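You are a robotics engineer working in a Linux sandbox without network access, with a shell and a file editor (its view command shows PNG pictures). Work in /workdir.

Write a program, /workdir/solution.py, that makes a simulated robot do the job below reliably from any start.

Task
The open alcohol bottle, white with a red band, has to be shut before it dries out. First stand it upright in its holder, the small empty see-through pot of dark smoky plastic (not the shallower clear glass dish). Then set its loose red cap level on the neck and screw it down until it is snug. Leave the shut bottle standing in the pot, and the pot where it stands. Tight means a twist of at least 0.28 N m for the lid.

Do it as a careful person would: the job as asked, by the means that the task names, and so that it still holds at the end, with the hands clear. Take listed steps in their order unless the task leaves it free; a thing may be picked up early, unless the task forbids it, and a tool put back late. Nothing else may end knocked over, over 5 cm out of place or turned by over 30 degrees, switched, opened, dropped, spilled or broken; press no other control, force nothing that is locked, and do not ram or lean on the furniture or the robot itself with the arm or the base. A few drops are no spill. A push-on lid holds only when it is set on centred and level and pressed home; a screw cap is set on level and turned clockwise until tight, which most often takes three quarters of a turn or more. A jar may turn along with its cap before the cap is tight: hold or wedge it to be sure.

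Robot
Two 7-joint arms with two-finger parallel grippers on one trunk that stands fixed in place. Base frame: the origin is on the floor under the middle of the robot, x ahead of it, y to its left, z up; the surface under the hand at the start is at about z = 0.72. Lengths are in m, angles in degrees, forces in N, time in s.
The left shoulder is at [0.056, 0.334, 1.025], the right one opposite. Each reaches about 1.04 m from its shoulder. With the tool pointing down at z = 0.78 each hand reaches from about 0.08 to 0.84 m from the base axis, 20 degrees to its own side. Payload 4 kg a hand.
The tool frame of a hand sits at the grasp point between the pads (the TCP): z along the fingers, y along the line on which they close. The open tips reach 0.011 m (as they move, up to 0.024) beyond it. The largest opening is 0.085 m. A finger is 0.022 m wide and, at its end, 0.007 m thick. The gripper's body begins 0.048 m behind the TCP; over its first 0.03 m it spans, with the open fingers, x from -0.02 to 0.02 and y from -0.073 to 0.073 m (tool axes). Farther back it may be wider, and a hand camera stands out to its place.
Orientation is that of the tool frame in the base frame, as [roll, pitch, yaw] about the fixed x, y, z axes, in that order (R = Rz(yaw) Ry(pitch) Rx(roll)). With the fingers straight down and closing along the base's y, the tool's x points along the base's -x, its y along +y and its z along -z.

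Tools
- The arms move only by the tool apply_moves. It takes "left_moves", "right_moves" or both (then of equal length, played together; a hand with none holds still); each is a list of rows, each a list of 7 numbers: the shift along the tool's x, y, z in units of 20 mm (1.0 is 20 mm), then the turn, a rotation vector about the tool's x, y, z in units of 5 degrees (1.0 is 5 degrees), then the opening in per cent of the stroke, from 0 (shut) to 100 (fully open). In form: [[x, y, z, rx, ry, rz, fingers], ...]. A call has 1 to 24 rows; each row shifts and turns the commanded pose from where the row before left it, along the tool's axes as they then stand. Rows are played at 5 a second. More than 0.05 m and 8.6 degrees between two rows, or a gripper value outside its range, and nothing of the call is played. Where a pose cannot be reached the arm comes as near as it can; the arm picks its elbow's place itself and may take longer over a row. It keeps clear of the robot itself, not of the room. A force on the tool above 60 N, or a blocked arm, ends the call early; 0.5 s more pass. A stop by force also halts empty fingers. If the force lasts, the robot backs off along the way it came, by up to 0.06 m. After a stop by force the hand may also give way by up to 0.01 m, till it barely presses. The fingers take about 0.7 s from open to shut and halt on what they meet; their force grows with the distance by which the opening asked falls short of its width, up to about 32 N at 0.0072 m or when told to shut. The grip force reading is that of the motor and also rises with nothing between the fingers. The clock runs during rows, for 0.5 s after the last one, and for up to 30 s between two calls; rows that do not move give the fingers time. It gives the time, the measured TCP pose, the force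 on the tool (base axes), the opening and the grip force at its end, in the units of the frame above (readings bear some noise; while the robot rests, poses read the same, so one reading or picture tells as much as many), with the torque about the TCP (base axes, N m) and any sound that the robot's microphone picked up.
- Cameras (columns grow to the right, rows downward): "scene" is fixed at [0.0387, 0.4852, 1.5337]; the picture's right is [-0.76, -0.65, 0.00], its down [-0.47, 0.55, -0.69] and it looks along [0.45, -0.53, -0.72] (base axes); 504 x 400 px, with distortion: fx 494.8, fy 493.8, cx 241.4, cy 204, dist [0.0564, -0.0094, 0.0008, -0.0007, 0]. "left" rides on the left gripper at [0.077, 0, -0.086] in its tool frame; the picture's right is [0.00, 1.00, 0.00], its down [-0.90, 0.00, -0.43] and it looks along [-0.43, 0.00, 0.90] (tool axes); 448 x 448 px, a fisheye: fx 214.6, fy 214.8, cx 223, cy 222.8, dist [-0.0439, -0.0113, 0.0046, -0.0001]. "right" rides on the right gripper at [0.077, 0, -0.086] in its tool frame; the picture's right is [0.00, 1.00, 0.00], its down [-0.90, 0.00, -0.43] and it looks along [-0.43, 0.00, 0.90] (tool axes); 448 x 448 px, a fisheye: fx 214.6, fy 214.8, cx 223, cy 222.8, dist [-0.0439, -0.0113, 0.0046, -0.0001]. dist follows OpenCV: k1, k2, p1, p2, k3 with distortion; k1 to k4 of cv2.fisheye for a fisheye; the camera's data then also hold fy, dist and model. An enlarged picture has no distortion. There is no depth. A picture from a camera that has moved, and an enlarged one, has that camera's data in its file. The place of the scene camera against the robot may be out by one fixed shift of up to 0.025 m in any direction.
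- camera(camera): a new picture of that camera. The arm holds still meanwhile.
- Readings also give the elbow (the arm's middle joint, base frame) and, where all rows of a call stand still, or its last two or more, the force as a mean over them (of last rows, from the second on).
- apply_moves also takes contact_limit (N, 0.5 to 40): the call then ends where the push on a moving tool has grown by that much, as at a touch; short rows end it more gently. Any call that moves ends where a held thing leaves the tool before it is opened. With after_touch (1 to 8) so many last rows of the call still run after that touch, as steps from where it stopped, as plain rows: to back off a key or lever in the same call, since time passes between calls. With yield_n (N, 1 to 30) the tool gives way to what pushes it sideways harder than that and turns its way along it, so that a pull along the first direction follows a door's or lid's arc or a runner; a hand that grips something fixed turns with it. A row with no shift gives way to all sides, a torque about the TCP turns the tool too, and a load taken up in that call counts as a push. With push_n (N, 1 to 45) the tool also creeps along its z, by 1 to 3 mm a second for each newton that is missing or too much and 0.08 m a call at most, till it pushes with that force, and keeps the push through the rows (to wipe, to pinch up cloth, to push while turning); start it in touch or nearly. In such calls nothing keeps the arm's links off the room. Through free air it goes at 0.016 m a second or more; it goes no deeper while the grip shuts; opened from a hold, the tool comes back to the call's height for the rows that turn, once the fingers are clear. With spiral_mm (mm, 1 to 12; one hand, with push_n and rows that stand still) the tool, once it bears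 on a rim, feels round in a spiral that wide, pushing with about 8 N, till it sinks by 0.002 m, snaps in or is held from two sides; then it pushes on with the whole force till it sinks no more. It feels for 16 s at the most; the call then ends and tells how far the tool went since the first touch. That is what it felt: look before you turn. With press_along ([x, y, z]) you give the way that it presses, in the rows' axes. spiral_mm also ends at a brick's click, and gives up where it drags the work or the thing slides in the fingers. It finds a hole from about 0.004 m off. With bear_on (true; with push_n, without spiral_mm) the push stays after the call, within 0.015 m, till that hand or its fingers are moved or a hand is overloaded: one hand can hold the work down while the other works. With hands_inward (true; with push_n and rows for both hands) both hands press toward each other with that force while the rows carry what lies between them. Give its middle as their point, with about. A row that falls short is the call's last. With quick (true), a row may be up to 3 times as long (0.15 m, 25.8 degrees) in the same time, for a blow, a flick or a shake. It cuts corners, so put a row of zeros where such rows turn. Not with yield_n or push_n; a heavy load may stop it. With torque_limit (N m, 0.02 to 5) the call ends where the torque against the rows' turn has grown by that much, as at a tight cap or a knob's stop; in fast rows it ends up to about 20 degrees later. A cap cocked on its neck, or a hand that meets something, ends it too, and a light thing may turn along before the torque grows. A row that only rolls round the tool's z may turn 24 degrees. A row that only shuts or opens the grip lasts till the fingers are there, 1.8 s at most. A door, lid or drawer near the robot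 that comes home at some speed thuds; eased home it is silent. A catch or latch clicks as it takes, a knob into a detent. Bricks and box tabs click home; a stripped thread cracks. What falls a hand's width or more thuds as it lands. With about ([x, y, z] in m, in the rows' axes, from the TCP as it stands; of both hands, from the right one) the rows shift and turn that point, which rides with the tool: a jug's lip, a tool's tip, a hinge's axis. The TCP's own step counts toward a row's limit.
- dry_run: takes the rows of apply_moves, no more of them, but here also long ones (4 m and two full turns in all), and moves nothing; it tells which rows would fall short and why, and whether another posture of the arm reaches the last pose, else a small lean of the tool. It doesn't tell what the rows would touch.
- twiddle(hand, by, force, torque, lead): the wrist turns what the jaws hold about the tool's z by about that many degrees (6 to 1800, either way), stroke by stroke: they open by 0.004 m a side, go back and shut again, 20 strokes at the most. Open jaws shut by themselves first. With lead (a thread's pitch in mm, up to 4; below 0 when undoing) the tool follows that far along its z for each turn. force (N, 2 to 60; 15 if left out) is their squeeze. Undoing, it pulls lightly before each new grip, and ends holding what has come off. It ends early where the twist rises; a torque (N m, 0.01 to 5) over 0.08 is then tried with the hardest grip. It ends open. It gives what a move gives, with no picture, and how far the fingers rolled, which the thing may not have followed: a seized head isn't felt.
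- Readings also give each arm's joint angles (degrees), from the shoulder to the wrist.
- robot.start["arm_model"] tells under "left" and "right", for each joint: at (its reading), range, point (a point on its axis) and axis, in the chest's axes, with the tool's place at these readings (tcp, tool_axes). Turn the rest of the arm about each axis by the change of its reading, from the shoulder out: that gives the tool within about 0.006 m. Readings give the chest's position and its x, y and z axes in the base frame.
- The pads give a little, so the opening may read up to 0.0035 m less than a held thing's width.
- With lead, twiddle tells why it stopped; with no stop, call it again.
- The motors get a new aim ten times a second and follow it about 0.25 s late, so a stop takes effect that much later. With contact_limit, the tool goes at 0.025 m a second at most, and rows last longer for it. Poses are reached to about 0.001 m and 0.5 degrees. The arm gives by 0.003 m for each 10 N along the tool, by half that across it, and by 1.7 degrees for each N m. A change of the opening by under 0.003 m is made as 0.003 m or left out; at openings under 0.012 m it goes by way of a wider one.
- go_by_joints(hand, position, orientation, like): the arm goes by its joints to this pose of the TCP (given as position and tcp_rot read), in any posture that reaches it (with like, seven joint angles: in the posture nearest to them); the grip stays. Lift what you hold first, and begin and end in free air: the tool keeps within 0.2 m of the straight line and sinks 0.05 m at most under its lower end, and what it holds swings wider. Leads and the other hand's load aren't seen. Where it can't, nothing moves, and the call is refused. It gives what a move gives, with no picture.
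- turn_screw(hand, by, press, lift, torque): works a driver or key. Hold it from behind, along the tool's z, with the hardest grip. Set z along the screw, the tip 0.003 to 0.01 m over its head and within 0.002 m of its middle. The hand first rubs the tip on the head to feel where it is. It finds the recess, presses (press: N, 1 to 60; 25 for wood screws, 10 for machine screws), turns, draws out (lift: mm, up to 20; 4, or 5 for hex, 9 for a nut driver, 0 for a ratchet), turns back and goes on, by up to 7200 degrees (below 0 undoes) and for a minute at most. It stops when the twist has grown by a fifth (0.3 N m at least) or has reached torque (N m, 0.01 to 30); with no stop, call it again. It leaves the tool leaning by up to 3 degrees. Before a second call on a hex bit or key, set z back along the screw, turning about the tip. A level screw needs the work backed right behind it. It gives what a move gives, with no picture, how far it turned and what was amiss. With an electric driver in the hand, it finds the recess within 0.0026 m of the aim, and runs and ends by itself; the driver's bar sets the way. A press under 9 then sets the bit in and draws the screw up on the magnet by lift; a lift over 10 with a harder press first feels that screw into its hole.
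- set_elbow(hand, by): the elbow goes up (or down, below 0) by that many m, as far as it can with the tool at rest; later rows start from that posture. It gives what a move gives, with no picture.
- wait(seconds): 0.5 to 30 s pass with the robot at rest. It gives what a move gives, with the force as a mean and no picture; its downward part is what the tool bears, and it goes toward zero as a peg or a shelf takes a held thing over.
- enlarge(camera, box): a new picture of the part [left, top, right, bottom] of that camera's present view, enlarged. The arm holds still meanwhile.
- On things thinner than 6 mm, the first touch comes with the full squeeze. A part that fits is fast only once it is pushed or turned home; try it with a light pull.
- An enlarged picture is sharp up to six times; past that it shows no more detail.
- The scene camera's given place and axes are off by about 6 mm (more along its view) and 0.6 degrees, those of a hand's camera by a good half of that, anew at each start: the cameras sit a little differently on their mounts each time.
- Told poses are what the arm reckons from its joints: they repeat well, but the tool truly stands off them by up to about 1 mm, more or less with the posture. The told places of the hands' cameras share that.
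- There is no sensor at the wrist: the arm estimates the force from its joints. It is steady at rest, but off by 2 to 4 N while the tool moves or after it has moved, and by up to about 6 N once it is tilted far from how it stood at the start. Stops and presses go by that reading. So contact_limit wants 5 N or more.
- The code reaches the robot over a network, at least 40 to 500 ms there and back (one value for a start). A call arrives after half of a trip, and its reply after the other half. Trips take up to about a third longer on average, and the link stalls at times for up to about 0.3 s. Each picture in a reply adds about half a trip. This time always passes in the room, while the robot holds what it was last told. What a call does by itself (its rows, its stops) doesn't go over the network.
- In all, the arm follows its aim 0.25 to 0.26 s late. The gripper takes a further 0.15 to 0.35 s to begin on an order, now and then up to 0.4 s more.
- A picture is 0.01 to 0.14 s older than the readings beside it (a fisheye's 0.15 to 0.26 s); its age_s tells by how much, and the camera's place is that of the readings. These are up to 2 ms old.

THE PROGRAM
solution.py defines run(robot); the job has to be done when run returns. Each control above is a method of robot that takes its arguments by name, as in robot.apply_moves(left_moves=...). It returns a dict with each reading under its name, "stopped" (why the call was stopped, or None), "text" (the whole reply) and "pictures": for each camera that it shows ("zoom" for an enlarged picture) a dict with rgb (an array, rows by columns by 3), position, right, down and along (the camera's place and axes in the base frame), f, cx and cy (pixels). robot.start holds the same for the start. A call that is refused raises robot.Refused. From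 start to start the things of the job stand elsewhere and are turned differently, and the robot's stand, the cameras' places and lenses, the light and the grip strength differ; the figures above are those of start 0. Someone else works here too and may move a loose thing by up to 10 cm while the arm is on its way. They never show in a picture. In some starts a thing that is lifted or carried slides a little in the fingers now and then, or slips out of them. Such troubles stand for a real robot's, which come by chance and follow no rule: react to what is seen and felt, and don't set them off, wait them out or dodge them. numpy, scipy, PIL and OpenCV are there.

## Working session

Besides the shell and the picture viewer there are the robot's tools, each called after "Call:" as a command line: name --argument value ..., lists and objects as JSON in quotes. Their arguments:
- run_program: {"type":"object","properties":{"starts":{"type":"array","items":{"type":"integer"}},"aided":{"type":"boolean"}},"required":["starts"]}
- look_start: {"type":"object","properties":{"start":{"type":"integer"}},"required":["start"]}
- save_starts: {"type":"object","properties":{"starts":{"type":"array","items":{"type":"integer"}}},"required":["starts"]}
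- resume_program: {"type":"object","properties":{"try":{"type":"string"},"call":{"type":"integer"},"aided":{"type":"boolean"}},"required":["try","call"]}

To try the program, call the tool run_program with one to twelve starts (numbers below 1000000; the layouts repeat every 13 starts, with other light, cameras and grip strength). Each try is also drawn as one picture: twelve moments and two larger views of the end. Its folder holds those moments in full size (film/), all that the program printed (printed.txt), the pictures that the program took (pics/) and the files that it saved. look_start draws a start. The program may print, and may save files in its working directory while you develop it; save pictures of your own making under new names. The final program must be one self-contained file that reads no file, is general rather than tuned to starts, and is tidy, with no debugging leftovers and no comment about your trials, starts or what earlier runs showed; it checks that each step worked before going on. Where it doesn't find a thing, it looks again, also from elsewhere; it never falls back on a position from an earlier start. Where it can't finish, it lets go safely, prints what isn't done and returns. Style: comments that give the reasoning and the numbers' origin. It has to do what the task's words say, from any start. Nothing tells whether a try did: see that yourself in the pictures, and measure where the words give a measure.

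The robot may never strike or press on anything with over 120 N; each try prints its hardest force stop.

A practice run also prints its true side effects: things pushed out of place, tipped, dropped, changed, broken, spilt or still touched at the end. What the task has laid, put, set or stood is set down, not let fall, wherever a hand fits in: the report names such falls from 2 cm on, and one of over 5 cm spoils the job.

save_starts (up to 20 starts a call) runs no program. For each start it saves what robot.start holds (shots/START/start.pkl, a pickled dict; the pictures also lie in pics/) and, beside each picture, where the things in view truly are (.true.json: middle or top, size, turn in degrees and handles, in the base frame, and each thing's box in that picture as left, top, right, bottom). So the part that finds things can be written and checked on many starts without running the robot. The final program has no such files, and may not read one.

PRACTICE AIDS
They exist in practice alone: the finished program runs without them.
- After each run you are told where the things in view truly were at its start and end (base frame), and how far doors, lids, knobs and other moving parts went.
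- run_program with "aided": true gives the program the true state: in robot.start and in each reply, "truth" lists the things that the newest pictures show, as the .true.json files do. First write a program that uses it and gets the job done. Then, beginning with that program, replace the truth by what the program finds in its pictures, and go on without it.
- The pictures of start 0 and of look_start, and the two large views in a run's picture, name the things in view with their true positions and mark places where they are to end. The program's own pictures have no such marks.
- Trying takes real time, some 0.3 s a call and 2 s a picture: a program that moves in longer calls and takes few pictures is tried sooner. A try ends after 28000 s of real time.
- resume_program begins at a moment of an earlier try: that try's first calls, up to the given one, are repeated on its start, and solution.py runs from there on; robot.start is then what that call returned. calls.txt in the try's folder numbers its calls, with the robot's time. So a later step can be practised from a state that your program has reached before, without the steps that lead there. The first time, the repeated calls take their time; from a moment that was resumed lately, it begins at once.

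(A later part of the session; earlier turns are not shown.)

View /workdir/view/sc0.png

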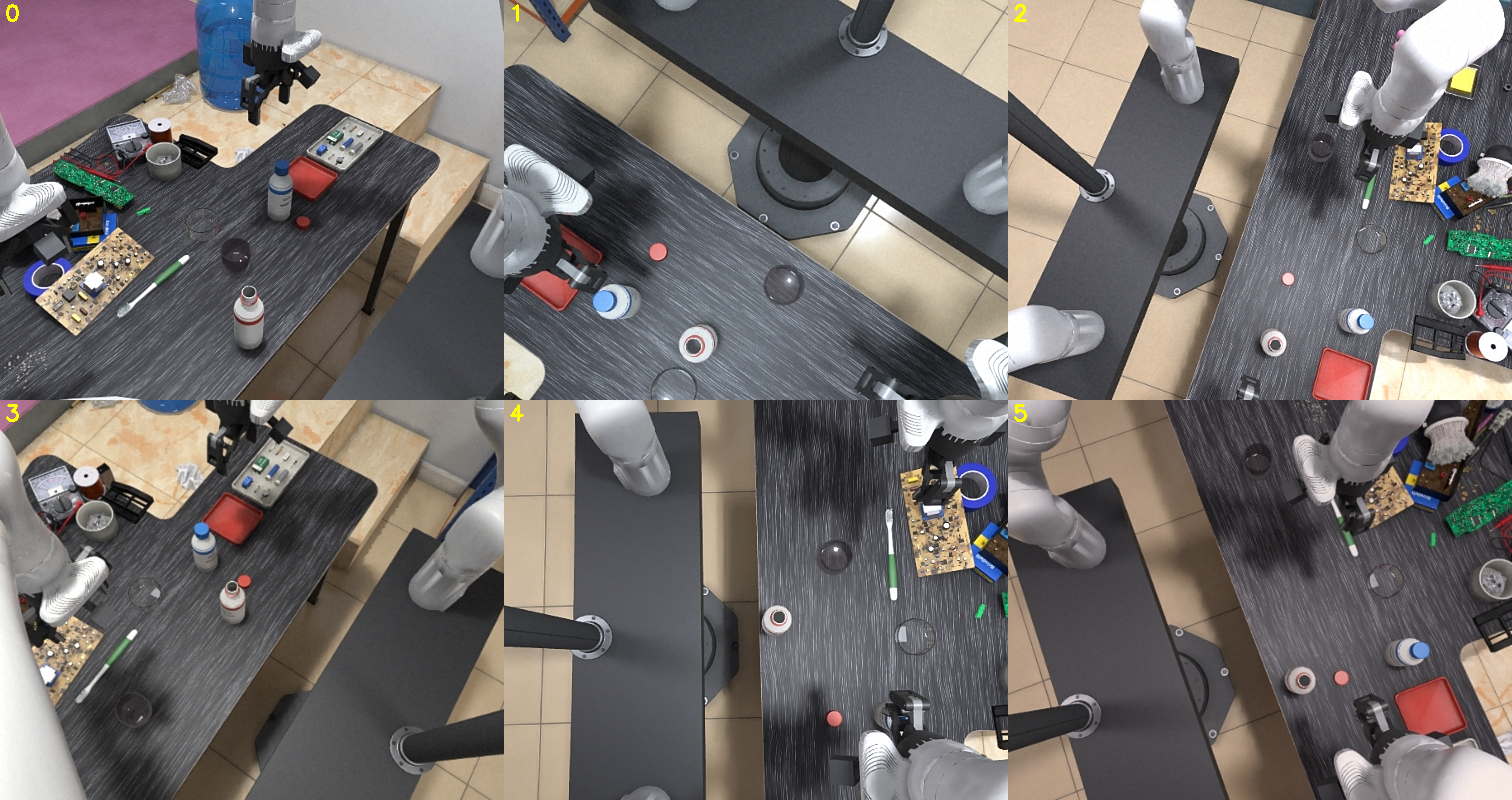

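View /workdir/view/sc1.png

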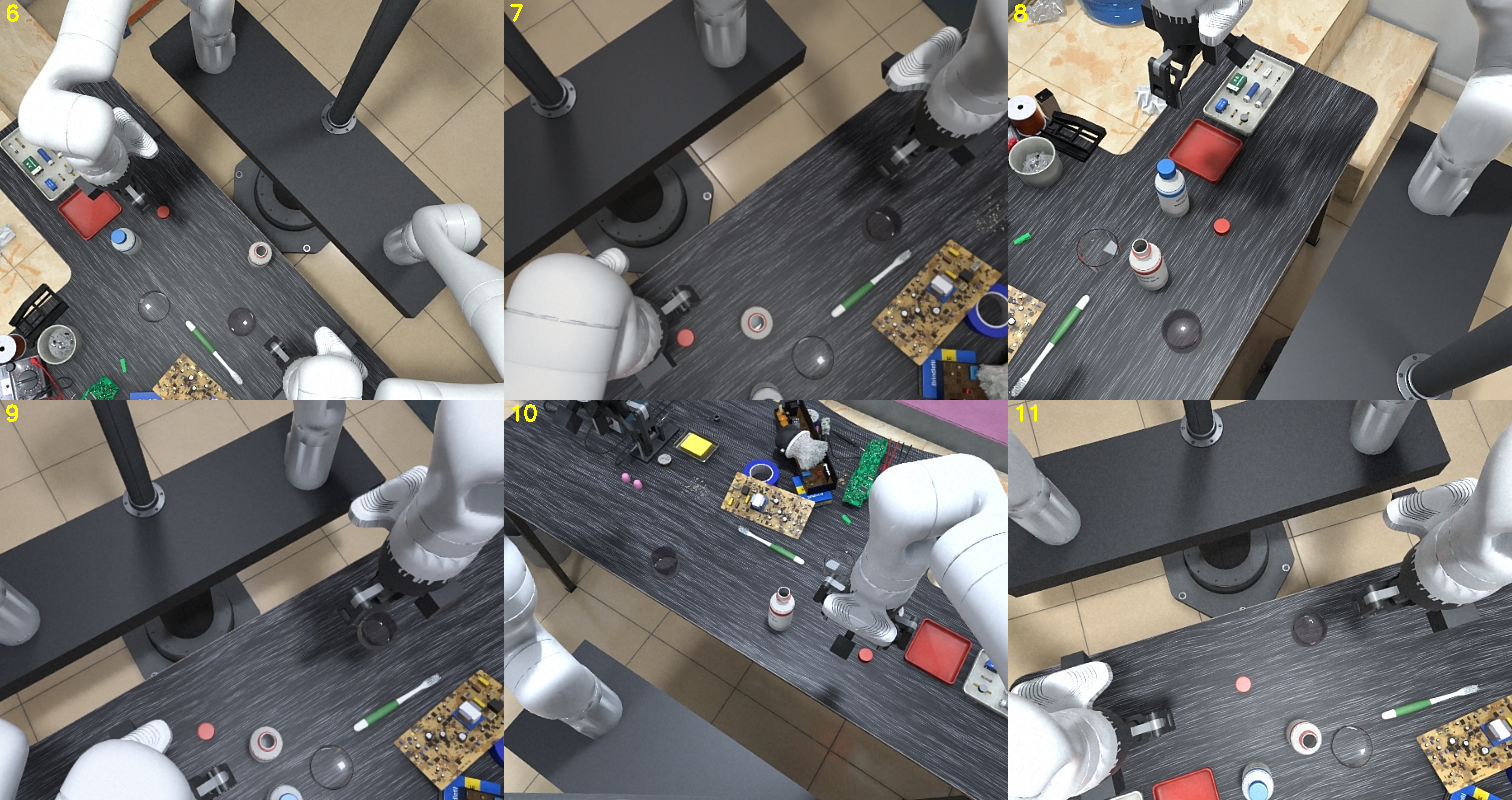

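```bash
cd /workdir; python3 -c "
import cv2,numpy as np
ims=[cv2.imread(f'shots/{s}/pics/000_{c}.png') for s in [0,3,7] for c in ['right','left']]
cv2.imwrite('view/h0.png',np.vstack([np.hstack(ims[0::2]),np.hstack(ims[1::2])]))
im=cv2.imread('shots/0/pics/000_scene.png')[140:360,170:350]
cv2.imwrite('view/z0.png',cv2.resize(im,None,fx=4,fy=4,interpolation=cv2.INTER_CUBIC))
"
```

```text
(no output)
```

View /workdir/view/h0.png

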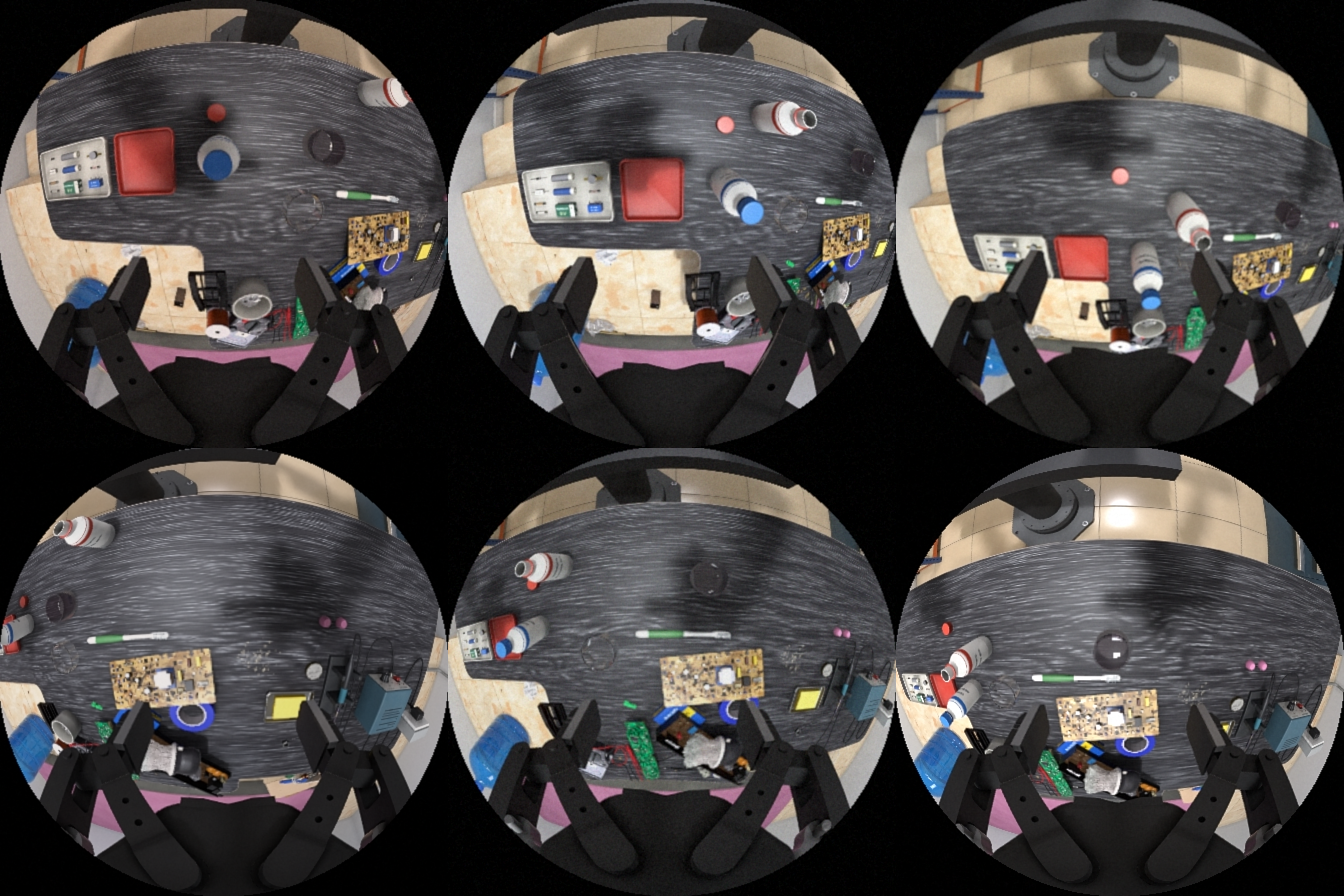

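View /workdir/view/z0.png

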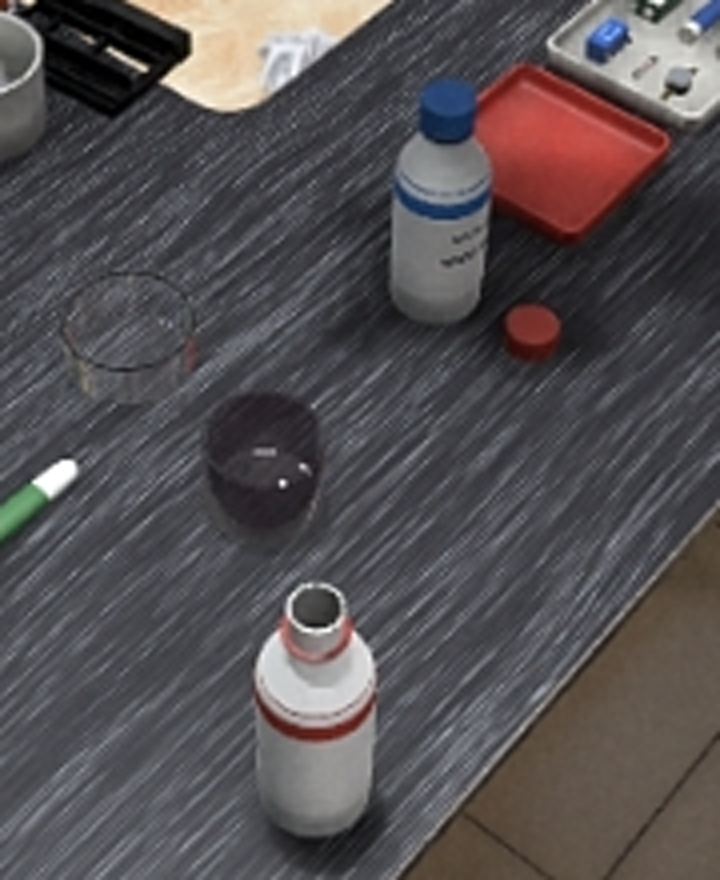

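```bash
cd /workdir; cat > dev/base0.py <<'E'
import numpy as np, pickle, cv2
from scipy.spatial.transform import Rotation as Rot

def pose(r, h):
    return np.array(r[h+'_position'], float), Rot.from_euler('xyz', r[h+'_tcp_rot'], degrees=True).as_matrix()

def tool(az, tilt=0.0):
    """camera side toward azimuth az+180 (az=0: as at the start); tilt>0 leans fingers toward az"""
    return Rot.from_euler('z', az, degrees=True).as_matrix() @ Rot.from_euler('y', -tilt, degrees=True).as_matrix() @ np.diag([-1., 1, -1])

class Bot:
    def __init__(s, robot):
        s.robot = robot; s.r = robot.start
        s.grip = {h: min(100., 100*s.r[h+'_opening']/0.085) for h in ('left', 'right')}
        s.n = 0
    def rows(s, h, p, R, step=0.04, astep=8.0, grip=None):
        p0, R0 = pose(s.r, h)
        if p is None: p = p0
        if R is None: R = R0
        rv = Rot.from_matrix(R0.T @ R).as_rotvec()
        n = max(1, int(np.ceil(max(np.linalg.norm(p-p0)/step, np.degrees(np.linalg.norm(rv))/astep))))
        out = []
        if grip is not None: s.grip[h] = grip
        for i in range(n):
            Ri = R0 @ Rot.from_rotvec(rv*i/n).as_matrix()
            out.append([*map(float, Ri.T @ (p-p0)/n/0.02), *map(float, np.degrees(rv)/n/5), float(s.grip[h])])
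        return out
    def move(s, h, p=None, R=None, step=0.04, astep=8.0, grip=None, **kw):
        rows = s.rows(h, None if p is None else np.array(p, float), R, step, astep, grip)
        for i in range(0, len(rows), 24):
            s.r = s.robot.apply_moves(**{h+'_moves': rows[i:i+24]}, **kw)
            if s.r['stopped']: break
        s.log(h, 'move', p)
        return s.r
    def log(s, h, what, p=None):
        r = s.r
        print(what, h, None if p is None else np.round(p, 4), 't', r['clock'], 'pos', r[h+'_position'], r[h+'_tcp_rot'], 'F', r[h+'_ft_force'], 'M', r[h+'_moment'], 'op', r[h+'_opening'], r[h+'_grasp_force'], 'q', r[h+'_joint angles'], 'STOP' if r['stopped'] else '', r['stopped'] or '', list(r.get('pictures') or []))
    def fingers(s, h, g, n=1):
        s.grip[h] = g
        s.r = s.robot.apply_moves(**{h+'_moves': [[0, 0, 0, 0, 0, 0, g]]*n})
        s.log(h, 'grip')
    def save(s, name, r):
        pickle.dump(r, open(name+'.pkl', 'wb'))

def project(pic, P):
    P = np.atleast_2d(P) - pic['position']
    x, y, z = P @ pic['right'], P @ pic['down'], P @ pic['along']
    d = pic.get('dist')
    if pic.get('model') == 'fisheye':
        r = np.hypot(x, y); th = np.arctan2(r, z)
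        k = th*(1+d[0]*th**2+d[1]*th**4+d[2]*th**6+d[3]*th**8)/np.maximum(r, 1e-9)
        u, v = x*k, y*k
    else:
        u, v = x/z, y/z
        if d is not None:
            r2 = u*u+v*v; k = 1+d[0]*r2+d[1]*r2**2+d[4]*r2**3
            u, v = u*k+2*d[2]*u*v+d[3]*(r2+2*u*u), v*k+d[2]*(r2+2*v*v)+2*d[3]*u*v
    return np.stack([pic['f']*u+pic['cx'], pic.get('fy', pic['f'])*v+pic['cy']], -1)

def true(r, name):
    return [t for t in r['truth'] if t['name'] == name]
E
cat > dev/e1.py <<'E'
def run(robot):
    b = Bot(robot)
    print([k for k in robot.start], type(robot.start['truth']))
    print(dir(robot))
    bottle = np.array([0.335, 0.121, 0.794]); pot = np.array([0.463, 0.009, 0.745]); cap = np.array([0.42, -0.17, 0.728])
    def zoom(h, P, half, name):
        r = robot.camera(camera=h); pic = r['pictures'][h]
        b.save(name+'_full', r)
        u, v = project(pic, P)[0]
        r = robot.enlarge(camera=h, box=[int(u-half), int(v-half), int(u+half), int(v+half)])
        print(name, [int(u-half), int(v-half), int(u+half), int(v+half)], r['text'], {k: (v if k != 'rgb' else v.shape) for k, v in r['pictures']['zoom'].items()})
        b.save(name, r)
    r = b.move('left', [0.50, 0.20, 0.98], tool(0)); print(r['text'])
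    r = robot.dry_run(left_moves=[[0, -40, 0, 0, 0, 0, 100]]); print(r)
    b.move('left', [0.50, 0.25, 0.90], tool(0))
    # side view of the bottle
    b.move('left', [0.36, 0.25, 0.88], tool(90))
    zoom('left', bottle, 100, 'a')
    b.move('left', [0.335, 0.121, 0.93], tool(0))
    zoom('left', bottle+[0, 0, .07], 50, 'b')
    b.move('left', [0.40, 0.30, 1.0], tool(0))
    b.move('right', [0.463, 0.009, 0.96], tool(0))
    zoom('right', pot, 50, 'c')
    b.move('right', [0.463, 0.009, 0.82], tool(0))
    zoom('right', pot, 70, 'd')
    b.move('right', [0.463, 0.009, 0.96], tool(0))
    b.move('right', [0.40, -0.17, 0.96], tool(0))
    zoom('right', cap, 30, 'e')
    for c in ['scene']:
        r = robot.camera(camera=c); pic = r['pictures'][c]
        for P, half in [(bottle, 40), (pot, 30), (bottle+[0,0,.06], 15)]:
            u, v = project(pic, P)[0]
            r = robot.enlarge(camera=c, box=[int(u-half), int(v-half), int(u+half), int(v+half)])
            b.save('s%d' % half, r)
E
cat dev/base0.py dev/e1.py > solution.py
```

```text
(no output)
```

Call:
run_program --starts '[0]' --aided true

```text
start 0: the program crashed; ended at 6 s after 6 calls; force stops 0; side effects: none; picture: runs/002_start0/film.png
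truly, at the start (base frame, m): alcohol bottle middle [0.335, 0.121, 0.794], turned 101.0 degrees; dark jar top [0.463, 0.009, 0.724], turned -66.0 degrees; lid middle [0.484, -0.165, 0.863], turned -90.0 degrees; distilled water bottle middle [0.484, -0.165, 0.794], turned -90.0 degrees; lid middle [0.42, -0.17, 0.728], turned 90.0 degrees; red parts tray middle [0.499, -0.295, 0.729], turned 90.0 degrees; glass dish middle [0.582, -0.015, 0.737], turned 90.0 degrees; smoky plastic pot middle [0.463, 0.009, 0.745], turned -66.0 degrees; yellow power board middle [0.636, 0.222, 0.753], turned 97.0 degrees; blue tape roll middle [0.713, 0.286, 0.735], turned 90.0 degrees; pink knob middle [0.52, 0.55, 0.728], turned 90.0 degrees; scorched short fuse middle [0.608, 0.158, 0.728], turned 97.0 degrees; board scrubbing brush middle [0.552, 0.155, 0.728], turned 90.0 degrees; open tin of tip tinner middle [0.625, 0.54, 0.726], turned 90.0 degrees; blue spare relay middle [0.527, -0.405, 0.732], turned 90.0 degrees; disc thermostat middle [0.474, -0.405, 0.729], turned 90.0 degrees
truly, at the end (base frame, m): alcohol bottle middle [0.335, 0.121, 0.794], turned 101.0 degrees; dark jar top [0.463, 0.009, 0.724], turned -66.0 degrees; lid middle [0.484, -0.165, 0.863], turned -90.0 degrees; distilled water bottle middle [0.484, -0.165, 0.794], turned -90.0 degrees; board scrubbing brush middle [0.552, 0.155, 0.728], turned 90.0 degrees; lid middle [0.42, -0.17, 0.728], turned 90.0 degrees; smoky plastic pot middle [0.463, 0.009, 0.745], turned -66.0 degrees; scorched short fuse middle [0.608, 0.158, 0.728], turned 97.0 degrees; yellow power board middle [0.636, 0.222, 0.753], turned 97.0 degrees; red parts tray middle [0.499, -0.295, 0.729], turned 90.0 degrees; glass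 dish middle [0.582, -0.015, 0.737], turned 90.0 degrees; blue spare relay middle [0.527, -0.405, 0.732], turned 90.0 degrees; disc thermostat middle [0.474, -0.405, 0.729], turned 90.0 degrees; transistor packet middle [0.791, -0.096, 0.752], turned 110.0 degrees; pink knob middle [0.52, 0.55, 0.728], turned 90.0 degrees; white parts tub middle [0.787, -0.096, 0.75], turned 90.0 degrees
truly, parts that move: wire clip jaw turns from 0 (shut) to 26 (open) degrees: -0 at the start, -0 to -0 on the way, -0 at the end
ize': [0.022, 0.005, 0.005], 'yaw': 97.0, 'tilt': 20, 'foot_top_z': [0.725, 0.732]}, {'name': 'lid', 'centre': [0.42, -0.17, 0.728], 'size': [0.03, 0.03, 0.016], 'yaw': 90.0, 'tilt': 0, 'foot_top_z': [0.72, 0.736]}, {'name': 'red parts tray', 'centre': [0.499, -0.295, 0.729], 'size': [0.11, 0.115, 0.018], 'yaw': 90.0, 'tilt': 0, 'foot_top_z': [0.72, 0.738]}, {'name': 'smoky plastic pot', 'centre': [0.463, 0.009, 0.745], 'size': [0.064, 0.064, 0.05], 'yaw': -66.0, 'tilt': 0, 'foot_top_z': [0.72, 0.77]}, {'name': 'glass dish', 'centre': [0.582, -0.015, 0.737], 'size': [0.074, 0.072, 0.034], 'yaw': 90.0, 'tilt': 0, 'foot_top_z': [0.72, 0.754]}, {'name': 'blue tape roll', 'centre': [0.713, 0.286, 0.735], 'size': [0.094, 0.092, 0.03], 'yaw': 90.0, 'tilt': 0, 'foot_top_z': [0.72, 0.75]}, {'name': 'flux paste box', 'centre': [0.744, 0.151, 0.735], 'size': [0.08, 0.09, 0.03], 'yaw': 138.0, 'tilt': 0, 'foot_top_z': [0.72, 0.75]}, {'name': 'blue spare relay', 'centre': [0.527, -0.405, 0.732], 'size': [0.028, 0.02, 0.016], 'yaw': 90.0, 'tilt': 0, 'foot_top_z': [0.724, 0.74]}, {'name': 'dusting brush', 'centre': [0.809, 0.235, 0.793], 'size': [0.132, 0.087, 0.052], 'yaw': -107.0, 'tilt': 20, 'foot_top_z': [0.745, 0.84]}, {'name': 'disc thermostat', 'centre': [0.474, -0.405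, 0.729], 'size': [0.038, 0.016, 0.01], 'yaw': 90.0, 'tilt': 0, 'foot_top_z': [0.724, 0.734]}], 'pictures': {}}
move left [0.5  0.25 0.9 ] t 2.7 pos [0.5002, 0.2497, 0.8991] [-179.6, 0.1, 179.6] F [0.0, 1.0, -0.6] M [-0.16, -0.13, -0.2] op 0.0851 0.1 q [-30.6, 50.5, -74.0, 97.7, 50.8, 72.5, 125.2]   []
move left [0.36 0.25 0.88] t 5.7 pos [0.3596, 0.2498, 0.8802] [-180.0, -0.1, -89.6] F [0.7, 1.6, 0.1] M [-0.1, 0.05, -0.1] op 0.0851 0.0 q [-29.3, 26.0, -57.9, 123.8, 30.9, 46.0, 41.3]   []
Traceback (most recent call last):
  File "solution.py", line 79, in run
    zoom('left', bottle, 100, 'a')
    ~~~~^^^^^^^^^^^^^^^^^^^^^^^^^^
  File "solution.py", line 71, in zoom
    r = robot.enlarge(camera=h, box=[int(u-half), int(v-half), int(u+half), int(v+half)])
Refused: -30 is not a number from 0 to 448
```

```bash
cd /workdir; ls -R runs | head -50; cut -c1-900 runs/002_start0/printed.txt | head -60; cat runs/002_start0/calls.txt | cut -c1-300
```

```text
runs:
002_start0

runs/002_start0:
a_full.pkl
calls.txt
film
film.png
pics
printed.txt
solution.py

runs/002_start0/film:
00_0s.png
01_0s.png
02_0s.png
03_6s.png
04_6s.png
05_6s.png
06_6s.png
07_6s.png
08_6s.png
09_6s.png
10_6s.png
11_6s.png

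runs/002_start0/pics:
000_left.json
000_left.png
000_right.json
000_right.png
000_scene.json
000_scene.png
006_left.json
006_left.png
['stopped', 'text', 'clock', 'left_position', 'left_tcp_rot', 'left_ft_force', 'left_moment', 'left_opening', 'left_grasp_force', 'left_joint angles', 'left_elbow', 'right_position', 'right_tcp_rot', 'right_ft_force', 'right_moment', 'right_opening', 'right_grasp_force', 'right_joint angles', 'right_elbow', 'chest position', 'chest axes', 'truth', 'pictures', 'arm_model'] <class 'list'>
['Refused', '__class__', '__delattr__', '__dict__', '__dir__', '__doc__', '__eq__', '__firstlineno__', '__format__', '__ge__', '__getattr__', '__getattribute__', '__getstate__', '__gt__', '__hash__', '__init__', '__init_subclass__', '__le__', '__lt__', '__module__', '__ne__', '__new__', '__reduce__', '__reduce_ex__', '__repr__', '__setattr__', '__sizeof__', '__static_attributes__', '__str__', '__subclasshook__', '__weakref__', '_answer', '_n', 'start']
move left [0.5  0.2  0.98] t 1.4 pos [0.5001, 0.1998, 0.9798] [179.7, -0.1, -179.8] F [-0.2, 1.9, -0.4] M [-0.23, -0.02, -0.15] op 0.0851 0.1 q [-23.7, 45.6, -77.3, 87.2, 44.7, 83.2, 124.4]   []
clock: 1.4
left_position: [0.5001, 0.1998, 0.9798]
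left_tcp_rot: [179.7, -0.1, -179.8]
left_ft_force: [-0.2, 1.9, -0.4]
left_moment: [-0.23, -0.02, -0.15]
left_opening: 0.0851
left_grasp_force: 0.1
left_joint angles: [-23.7, 45.6, -77.3, 87.2, 44.7, 83.2, 124.4]
left_elbow: [0.327, 0.459, 1.3239]
right_position: [0.52, -0.1592, 0.9995]
right_tcp_rot: [-180.0, 0.1, -179.8]
right_ft_force: [-1.8, 0.0, 0.7]
right_moment: [-0.01, -0.25, 0.02]
right_opening: 0.0851
right_grasp_force: 0.0
right_joint angles: [-2.0, 31.6, -37.5, 79.3, 19.3, 75.4, 144.0]
right_elbow: [0.277, -0.3442, 1.385]
left joints allow a turn about the tool's z of: [70.0, -340.0]
chest position: [0.0, 0.0001, 1.0248]
chest axes: [[1.0, 0.0, 0.0], [0.0, 1.0, 0.0], [0.0, 0.0, 1.0]]
{'stopped': None, 'text': 'left hand would fall short: row 1 (row 1: the arm would meet the other arm; short by 0.529 m and 0.0 degrees; no clear posture reaches the last pose from here)', 'left hand would fall short': 'row 1 (row 1: the arm would meet the other arm; short by 0.529 m and 0.0 degrees; no clear posture reaches the last pose from here)', 'truth': [{'name': 'alcohol bottle', 'centre': [0.335, 0.121, 0.794], 'size': [0.052, 0.052, 0.148], 'yaw': 101.0, 'tilt': 0, 'foot_top_z': [0.72, 0.868]}, {'name': 'dark jar', 'top': [0.463, 0.009, 0.724], 'size': [0.044, 0.044], 'yaw': -66.0}, {'name': 'lid', 'centre': [0.484, -0.165, 0.863], 'size': [0.03, 0.03, 0.016], 'yaw': -90.0, 'tilt': 0, 'foot_top_z': [0.855, 0.871]}, {'name': 'distilled water bottle', 'centre': [0.484, -0.165, 0.794], 'size': [0.052, 0.052, 0.148], 'yaw': -90.0, 'tilt': 0, 'foot_top_z': [0.72, 0.868]}, {'name': '
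move left [0.5  0.25 0.9 ] t 2.7 pos [0.5002, 0.2497, 0.8991] [-179.6, 0.1, 179.6] F [0.0, 1.0, -0.6] M [-0.16, -0.13, -0.2] op 0.0851 0.1 q [-30.6, 50.5, -74.0, 97.7, 50.8, 72.5, 125.2]   []
move left [0.36 0.25 0.88] t 5.7 pos [0.3596, 0.2498, 0.8802] [-180.0, -0.1, -89.6] F [0.7, 1.6, 0.1] M [-0.1, 0.05, -0.1] op 0.0851 0.0 q [-29.3, 26.0, -57.9, 123.8, 30.9, 46.0, 41.3]   []
Traceback (most recent call last):
  File "solution.py", line 79, in run
    zoom('left', bottle, 100, 'a')
    ~~~~^^^^^^^^^^^^^^^^^^^^^^^^^^
  File "solution.py", line 71, in zoom
    r = robot.enlarge(camera=h, box=[int(u-half), int(v-half), int(u+half), int(v+half)])
Refused: -30 is not a number from 0 to 448
1 1.4 s apply_moves
2 1.5 s dry_run
3 2.7 s apply_moves
4 5.7 s apply_moves
5 5.8 s camera
```

```bash
cd /workdir; python3 - <<'E'
s=open('dev/e1.py').read()
s=s.replace("u, v = project(pic, P)[0]\n        r = robot.enlarge(camera=h","u, v = np.clip(project(pic, P)[0], half, 447-half)\n        r = robot.enlarge(camera=h")
s=s.replace("r = robot.dry_run(left_moves=[[0, -40, 0, 0, 0, 0, 100]]); print(r)","")
s=s.replace("b.move('left', [0.36, 0.25, 0.88], tool(90))","b.move('left', [0.45, 0.25, 0.96], tool(90)); b.move('left', [0.42, 0.121, 0.96], tool(179)); b.move('left', [0.42, 0.121, 0.86], tool(180,20))")
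s=s.replace("b.move('left', [0.335, 0.121, 0.93], tool(0))","b.move('left', [0.42, 0.121, 0.96], tool(179)); b.move('left', [0.335, 0.121, 0.91], tool(90))")
open('dev/e1.py','w').write(s)
E
cat dev/base0.py dev/e1.py > solution.py
```

```text
(no output)
```

Call:
run_program --starts '[0]' --aided true

```text
start 0: the program ran to its end; ended at 27 s after 26 calls; force stops 0; side effects: none; picture: runs/003_start0/film.png
truly, at the start (base frame, m): alcohol bottle middle [0.335, 0.121, 0.794], turned 101.0 degrees; dark jar top [0.463, 0.009, 0.724], turned -66.0 degrees; lid middle [0.484, -0.165, 0.863], turned -90.0 degrees; distilled water bottle middle [0.484, -0.165, 0.794], turned -90.0 degrees; lid middle [0.42, -0.17, 0.728], turned 90.0 degrees; red parts tray middle [0.499, -0.295, 0.729], turned 90.0 degrees; glass dish middle [0.582, -0.015, 0.737], turned 90.0 degrees; smoky plastic pot middle [0.463, 0.009, 0.745], turned -66.0 degrees; yellow power board middle [0.636, 0.222, 0.753], turned 97.0 degrees; blue tape roll middle [0.713, 0.286, 0.735], turned 90.0 degrees; pink knob middle [0.52, 0.55, 0.728], turned 90.0 degrees; scorched short fuse middle [0.608, 0.158, 0.728], turned 97.0 degrees; board scrubbing brush middle [0.552, 0.155, 0.728], turned 90.0 degrees; open tin of tip tinner middle [0.625, 0.54, 0.726], turned 90.0 degrees; blue spare relay middle [0.527, -0.405, 0.732], turned 90.0 degrees; disc thermostat middle [0.474, -0.405, 0.729], turned 90.0 degrees
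truly, at the end (base frame, m): alcohol bottle middle [0.335, 0.121, 0.794], turned 101.0 degrees; dark jar top [0.463, 0.009, 0.724], turned -66.0 degrees; lid middle [0.484, -0.165, 0.863], turned -90.0 degrees; distilled water bottle middle [0.484, -0.165, 0.794], turned -90.0 degrees; lid middle [0.42, -0.17, 0.728], turned 90.0 degrees; red parts tray middle [0.499, -0.295, 0.729], turned 90.0 degrees; smoky plastic pot middle [0.463, 0.009, 0.745], turned -66.0 degrees; glass dish middle [0.582, -0.015, 0.737], turned 90.0 degrees; disc thermostat middle [0.474, -0.405, 0.729], turned 90.0 degrees; blue spare relay middle [0.527, -0.405, 0.732], turned 90.0 degrees; board scrubbing brush middle [0.552, 0.155, 0.728], turned 90.0 degrees; yellow power board middle [0.636, 0.222, 0.753], turned 97.0 degrees; scorched short fuse middle [0.608, 0.158, 0.728], turned 97.0 degrees; grey AA cell middle [0.466, -0.468, 0.731], turned 90.0 degrees; blue AA cell middle [0.494, -0.468, 0.731], turned 90.0 degrees; pink knob middle [0.52, 0.55, 0.728], turned 90.0 degrees
truly, parts that move: wire clip jaw turns from 0 (shut) to 26 (open) degrees: -0 at the start, -0 to -0 on the way, -0 at the end
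]
move left [0.335 0.121 0.91 ] t 14.2 pos [0.3359, 0.12, 0.9096] [-179.9, -0.2, -90.1] F [0.6, 1.1, -1.0] M [-0.19, -0.01, 0.24] op 0.0851 0.0 q [-6.8, 27.3, -59.8, 115.2, 29.3, 53.8, 22.0]   []
b [171, 190, 271, 290] 4.22 times; it has an f, cx and cy of its own {'position': array([0.3339, 0.044 , 0.9964]), 'right': array([-1.e+00, -1.e-03, -4.e-04]), 'down': array([-0.001 ,  0.9037,  0.4282]), 'along': array([-1.000e-04,  4.282e-01, -9.037e-01]), 'f': 905.4, 'cx': 233.2, 'cy': 144.6, 'age_s': 0.18, 'rgb': (448, 448, 3)}
move left [0.4 0.3 1. ] t 18.3 pos [0.3981, 0.2991, 1.0009] [179.9, -0.4, -179.9] F [-0.8, -0.3, -1.1] M [0.01, -0.05, 0.02] op 0.0851 0.1 q [-51.0, 44.5, -99.9, 105.5, 43.6, 86.0, 123.1]   []
move right [0.463 0.009 0.96 ] t 19.9 pos [0.4625, 0.01, 0.9598] [-179.8, 0.2, -179.9] F [0.6, 1.1, -0.1] M [-0.25, 0.08, -0.08] op 0.0851 0.0 q [20.5, 38.2, -36.1, 75.6, 22.6, 73.3, 122.9]   []
c [171, 131, 271, 231] 4.07 times; it has an f, cx and cy of its own {'position': array([0.3851, 0.0103, 1.0456]), 'right': array([-3.5e-03,  1.0e+00,  2.0e-04]), 'down': array([0.9016, 0.003 , 0.4326]), 'along': array([ 0.4326,  0.0017, -0.9016]), 'f': 872.4, 'cx': 233.1, 'cy': 412.6, 'age_s': 0.197, 'rgb': (448, 448, 3)}
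move right [0.463 0.009 0.82 ] t 21.6 pos [0.4628, 0.0085, 0.8197] [179.8, -0.4, -179.9] F [-0.8, -1.4, 1.1] M [0.13, -0.2, -0.11] op 0.0851 0.1 q [21.4, 47.8, -32.2, 86.3, 28.5, 54.3, 118.2]   []
d [151, 154, 291, 294] 2.93 times; it has an f, cx and cy of its own {'position': array([0.3861, 0.0087, 0.9062]), 'right': array([-0.0031,  1.    ,  0.0053]), 'down': array([9.055e-01, 5.000e-04, 4.243e-01]), 'along': array([ 0.4243,  0.006 , -0.9055]), 'f': 628.8, 'cx': 230.9, 'cy': 219.6, 'age_s': 0.226, 'rgb': (448, 448, 3)}
move right [0.463 0.009 0.96 ] t 24.0 pos [0.4624, 0.0089, 0.9596] [179.9, 0.2, 179.7] F [-0.2, 0.5, 0.9] M [-0.11, -0.07, -0.12] op 0.0851 0.0 q [19.9, 38.2, -36.9, 76.1, 22.9, 73.0, 122.2]   []
move right [ 0.4  -0.17  0.96] t 26.3 pos [0.402, -0.1698, 0.9606] [-179.8, 0.2, -179.8] F [-1.6, -0.7, 1.8] M [0.01, -0.27, -0.12] op 0.0851 0.1 q [-6.1, 19.6, -40.9, 105.0, 14.8, 60.7, 139.7]   []
e [192, 159, 252, 219] 7.13 times; it has an f, cx and cy of its own {'position': array([ 0.3243, -0.1689,  1.0464]), 'right': array([-0.0045,  1.    , -0.0027]), 'down': array([0.9017, 0.0052, 0.4323]), 'along': array([ 4.323e-01, -4.000e-04, -9.017e-01]), 'f': 1531.0, 'cx': 231.3, 'cy': 474.6, 'age_s': 0.206, 'rgb': (448, 448, 3)}
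```

```bash
cd /workdir; ls runs/003_start0/pics; cut -c1-400 runs/003_start0/printed.txt | sed -n 24,34p; cat > dev/mont.py <<'E'
import sys,cv2,numpy as np
def mont(files,out,cols=3,size=448,label=True):
    ims=[]
    for f in files:
        im=cv2.imread(f) if isinstance(f,str) else f
        k=size/max(im.shape[:2]); im=cv2.resize(im,None,fx=k,fy=k,interpolation=cv2.INTER_AREA if k<1 else cv2.INTER_CUBIC)
        c=np.zeros((size,size,3),np.uint8); c[:im.shape[0],:im.shape[1]]=im[:size,:size]
        if label and isinstance(f,str): cv2.putText(c,f.split('/')[-3][-10:]+' '+f.split('/')[-1][:-4] if f.count('/')>1 else f,(3,14),0,0.45,(0,255,255),1)
        ims.append(c)
    while len(ims)%cols: ims.append(np.zeros_like(ims[0]))
    cv2.imwrite(out,np.vstack([np.hstack(ims[i:i+cols]) for i in range(0,len(ims),cols)]))
if __name__=='__main__':
    mont(sys.argv[4:],sys.argv[1],int(sys.argv[2]),int(sys.argv[3]))
E
python3 dev/mont.py view/m.png 3 448 runs/003_start0/pics/*zoom*.png runs/003_start0/pics/00[1-9]_left.png
```

```text
000_left.json
000_left.png
000_right.json
000_right.png
000_scene.json
000_scene.png
007_left.json
007_left.png
008_zoom.json
008_zoom.png
012_left.json
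012_left.png
013_zoom.json
013_zoom.png
017_right.json
017_right.png
018_zoom.json
018_zoom.png
020_right.json
020_right.png
021_zoom.json
021_zoom.png
025_right.json
025_right.png
026_zoom.json
026_zoom.png
027_scene.json
027_scene.png
028_zoom.json
028_zoom.png
029_zoom.json
029_zoom.png
030_zoom.json
030_zoom.png
move left [0.5  0.25 0.9 ] t 2.6 pos [0.5002, 0.25, 0.8997] [-179.7, 0.1, 179.6] F [0.1, 0.7, -0.8] M [-0.04, -0.05, -0.24] op 0.0851 0.1 q [-30.6, 50.5, -74.1, 97.7, 50.8, 72.5, 125.2]   []
move left [0.45 0.25 0.96] t 5.6 pos [0.4507, 0.2496, 0.9597] [-180.0, -0.2, -89.9] F [0.1, 1.1, -0.3] M [-0.21, -0.14, -0.11] op 0.0851 0.0 q [-29.2, 29.0, -59.3, 101.0, 27.0, 65.7, 51.4]   []
move left [0.42  0.121 0.96 ] t 8.6 pos [0.4198, 0.1204, 0.9595] [-179.7, 0.2, -0.7] F [-0.8, 1.1, -1.4] M [-0.12, -0.27, -0.17] op 0.0851 0.0 q [5.3, 23.8, -34.8, 98.1, 15.1, 63.1, -44.1]   []
move left [0.42  0.121 0.86 ] t 9.8 pos [0.4207, 0.1205, 0.8598] [179.9, 20.2, -0.5] F [-0.7, 1.0, -0.7] M [-0.17, -0.07, 0.21] op 0.0851 0.1 q [4.5, 44.7, -33.6, 88.6, 12.8, 70.2, -39.1]   []
a [124, 165, 324, 365] 1.63 times; it has an f, cx and cy of its own {'position': array([0.5211, 0.1215, 0.9143]), 'right': array([-5.5e-03, -1.0e+00,  4.0e-04]), 'down': array([-0.6996,  0.0042,  0.7145]), 'along': array([-0.7145,  0.0037, -0.6996]), 'f': 349.8, 'cx': 221.0, 'cy': 117.4, 'age_s': 0.166, 'rgb': (448, 448, 3)}
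move left [0.42  0.121 0.96 ] t 11.2 pos [0.4186, 0.1224, 0.9604] [-179.9, -0.5, -0.8] F [-0.6, 0.7, -0.1] M [-0.14, -0.2, -0.2] op 0.0851 0.1 q [5.1, 23.0, -34.7, 99.0, 15.0, 62.2, -43.9]   []
move left [0.335 0.121 0.91 ] t 14.2 pos [0.3359, 0.12, 0.9096] [-179.9, -0.2, -90.1] F [0.6, 1.1, -1.0] M [-0.19, -0.01, 0.24] op 0.0851 0.0 q [-6.8, 27.3, -59.8, 115.2, 29.3, 53.8, 22.0]   []
b [171, 190, 271, 290] 4.22 times; it has an f, cx and cy of its own {'position': array([0.3339, 0.044 , 0.9964]), 'right': array([-1.e+00, -1.e-03, -4.e-04]), 'down': array([-0.001 ,  0.9037,  0.4282]), 'along': array([-1.000e-04,  4.282e-01, -9.037e-01]), 'f': 905.4, 'cx': 233.2, 'cy': 144.6, 'age_s': 0.18, 'rgb': (448, 448, 3)}
move left [0.4 0.3 1. ] t 18.3 pos [0.3981, 0.2991, 1.0009] [179.9, -0.4, -179.9] F [-0.8, -0.3, -1.1] M [0.01, -0.05, 0.02] op 0.0851 0.1 q [-51.0, 44.5, -99.9, 105.5, 43.6, 86.0, 123.1]   []
move right [0.463 0.009 0.96 ] t 19.9 pos [0.4625, 0.01, 0.9598] [-179.8, 0.2, -179.9] F [0.6, 1.1, -0.1] M [-0.25, 0.08, -0.08] op 0.0851 0.0 q [20.5, 38.2, -36.1, 75.6, 22.6, 73.3, 122.9]   []
c [171, 131, 271, 231] 4.07 times; it has an f, cx and cy of its own {'position': array([0.3851, 0.0103, 1.0456]), 'right': array([-3.5e-03,  1.0e+00,  2.0e-04]), 'down': array([0.9016, 0.003 , 0.4326]), 'along': array([ 0.4326,  0.0017, -0.9016]), 'f': 872.4, 'cx': 233.1, 'cy': 412.6, 'age_s': 0.197, 'rgb': (448, 448, 3)}
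```

View /workdir/view/m.png

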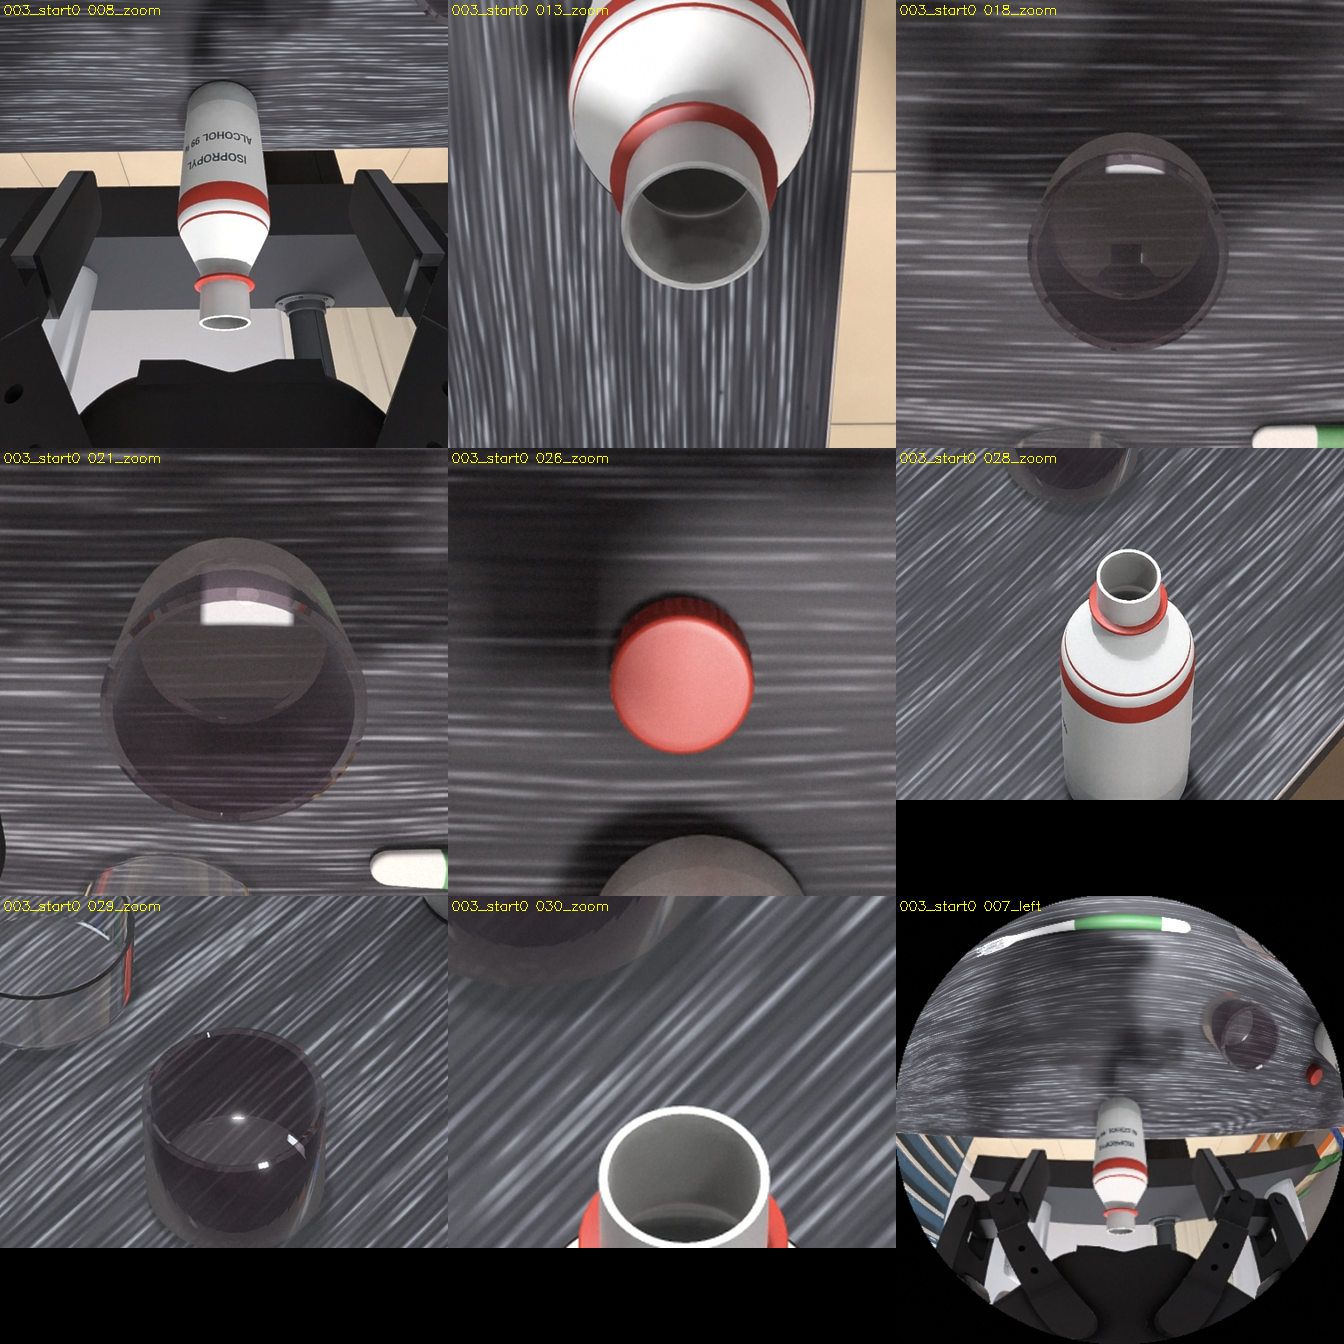

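```bash
cd /workdir; python3 - <<'E'
s=open('dev/base0.py').read()
s=s.replace("        s.n = 0\n","        s.n = 0\n        s.cmd = {h: pose(s.r, h) for h in ('left', 'right')}\n")
s=s.replace("p0, R0 = pose(s.r, h)\n        if p is None","p0, R0 = s.cmd[h]\n        if p is None")
s=s.replace("        return out\n","        s.cmd[h] = (p, R)\n        return out\n")
s=s.replace("            if s.r['stopped']: break\n","            if s.r['stopped']:\n                s.cmd[h] = pose(s.r, h); break\n")
s+='''
def show(robot, cam='scene'):
    r = robot.camera(camera=cam)
    for t in r['truth']:
        if t['name'] in ('alcohol bottle', 'lid', 'smoky plastic pot'): print('    TRUE', t['name'], t['centre'], t['yaw'], t['tilt'], t['foot_top_z'])
    return r
'''
open('dev/base0.py','w').write(s)
E
cat > dev/e2.py <<'E'
def run(robot):
    b = Bot(robot)
    bottle = np.array(true(robot.start, 'alcohol bottle')[0]['centre']); pot = np.array(true(robot.start, 'smoky plastic pot')[0]['centre'])
    cap = np.array([t for t in true(robot.start, 'lid') if t['centre'][2] < 0.8][0]['centre'])
    H, C = 'right', 'left'
    def at(p, z): return np.array([p[0], p[1], z])
    az = 55
    R = tool(az, 60); d = np.array([np.cos(np.radians(az)), np.sin(np.radians(az)), 0])
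    b.move(C, [0.45, 0.45, 1.05], tool(0))
    b.move(H, at(bottle, 1.0)-0.1*d, R)
    b.move(H, at(bottle, 0.79)-0.08*R[:, 2])
    show(robot, H)
    b.move(H, at(bottle, 0.79), step=0.015)
    b.fingers(H, 0)
    show(robot, H); show(robot)
    b.move(H, at(bottle, 0.855), step=0.015)
    show(robot, H)
    az = 65
    R = tool(az, 60)
    b.move(H, at(pot, 0.855), R, step=0.02)
    show(robot, H); show(robot)
    r = b.move(H, at(pot, 0.785), step=0.005, contact_limit=6); print(r['text'])
    show(robot, H); show(robot)
    b.fingers(H, 100)
    show(robot, H)
    b.fingers(H, 0)
    b.move(C, at(pot, 0.95), tool(0))
    show(robot, C); show(robot)
    for z in (0.93, 0.91, 0.90, 0.89, 0.88):
        for a in (0, 90, 170):
            rows = b.rows(C, at(pot, z), tool(a), step=0.05, astep=90, grip=45); b.cmd[C] = (at(pot, 0.95), tool(0))
            print(z, a, robot.dry_run(left_moves=rows)['text'])
E
cat dev/base0.py dev/e2.py > solution.py
```

```text
(no output)
```

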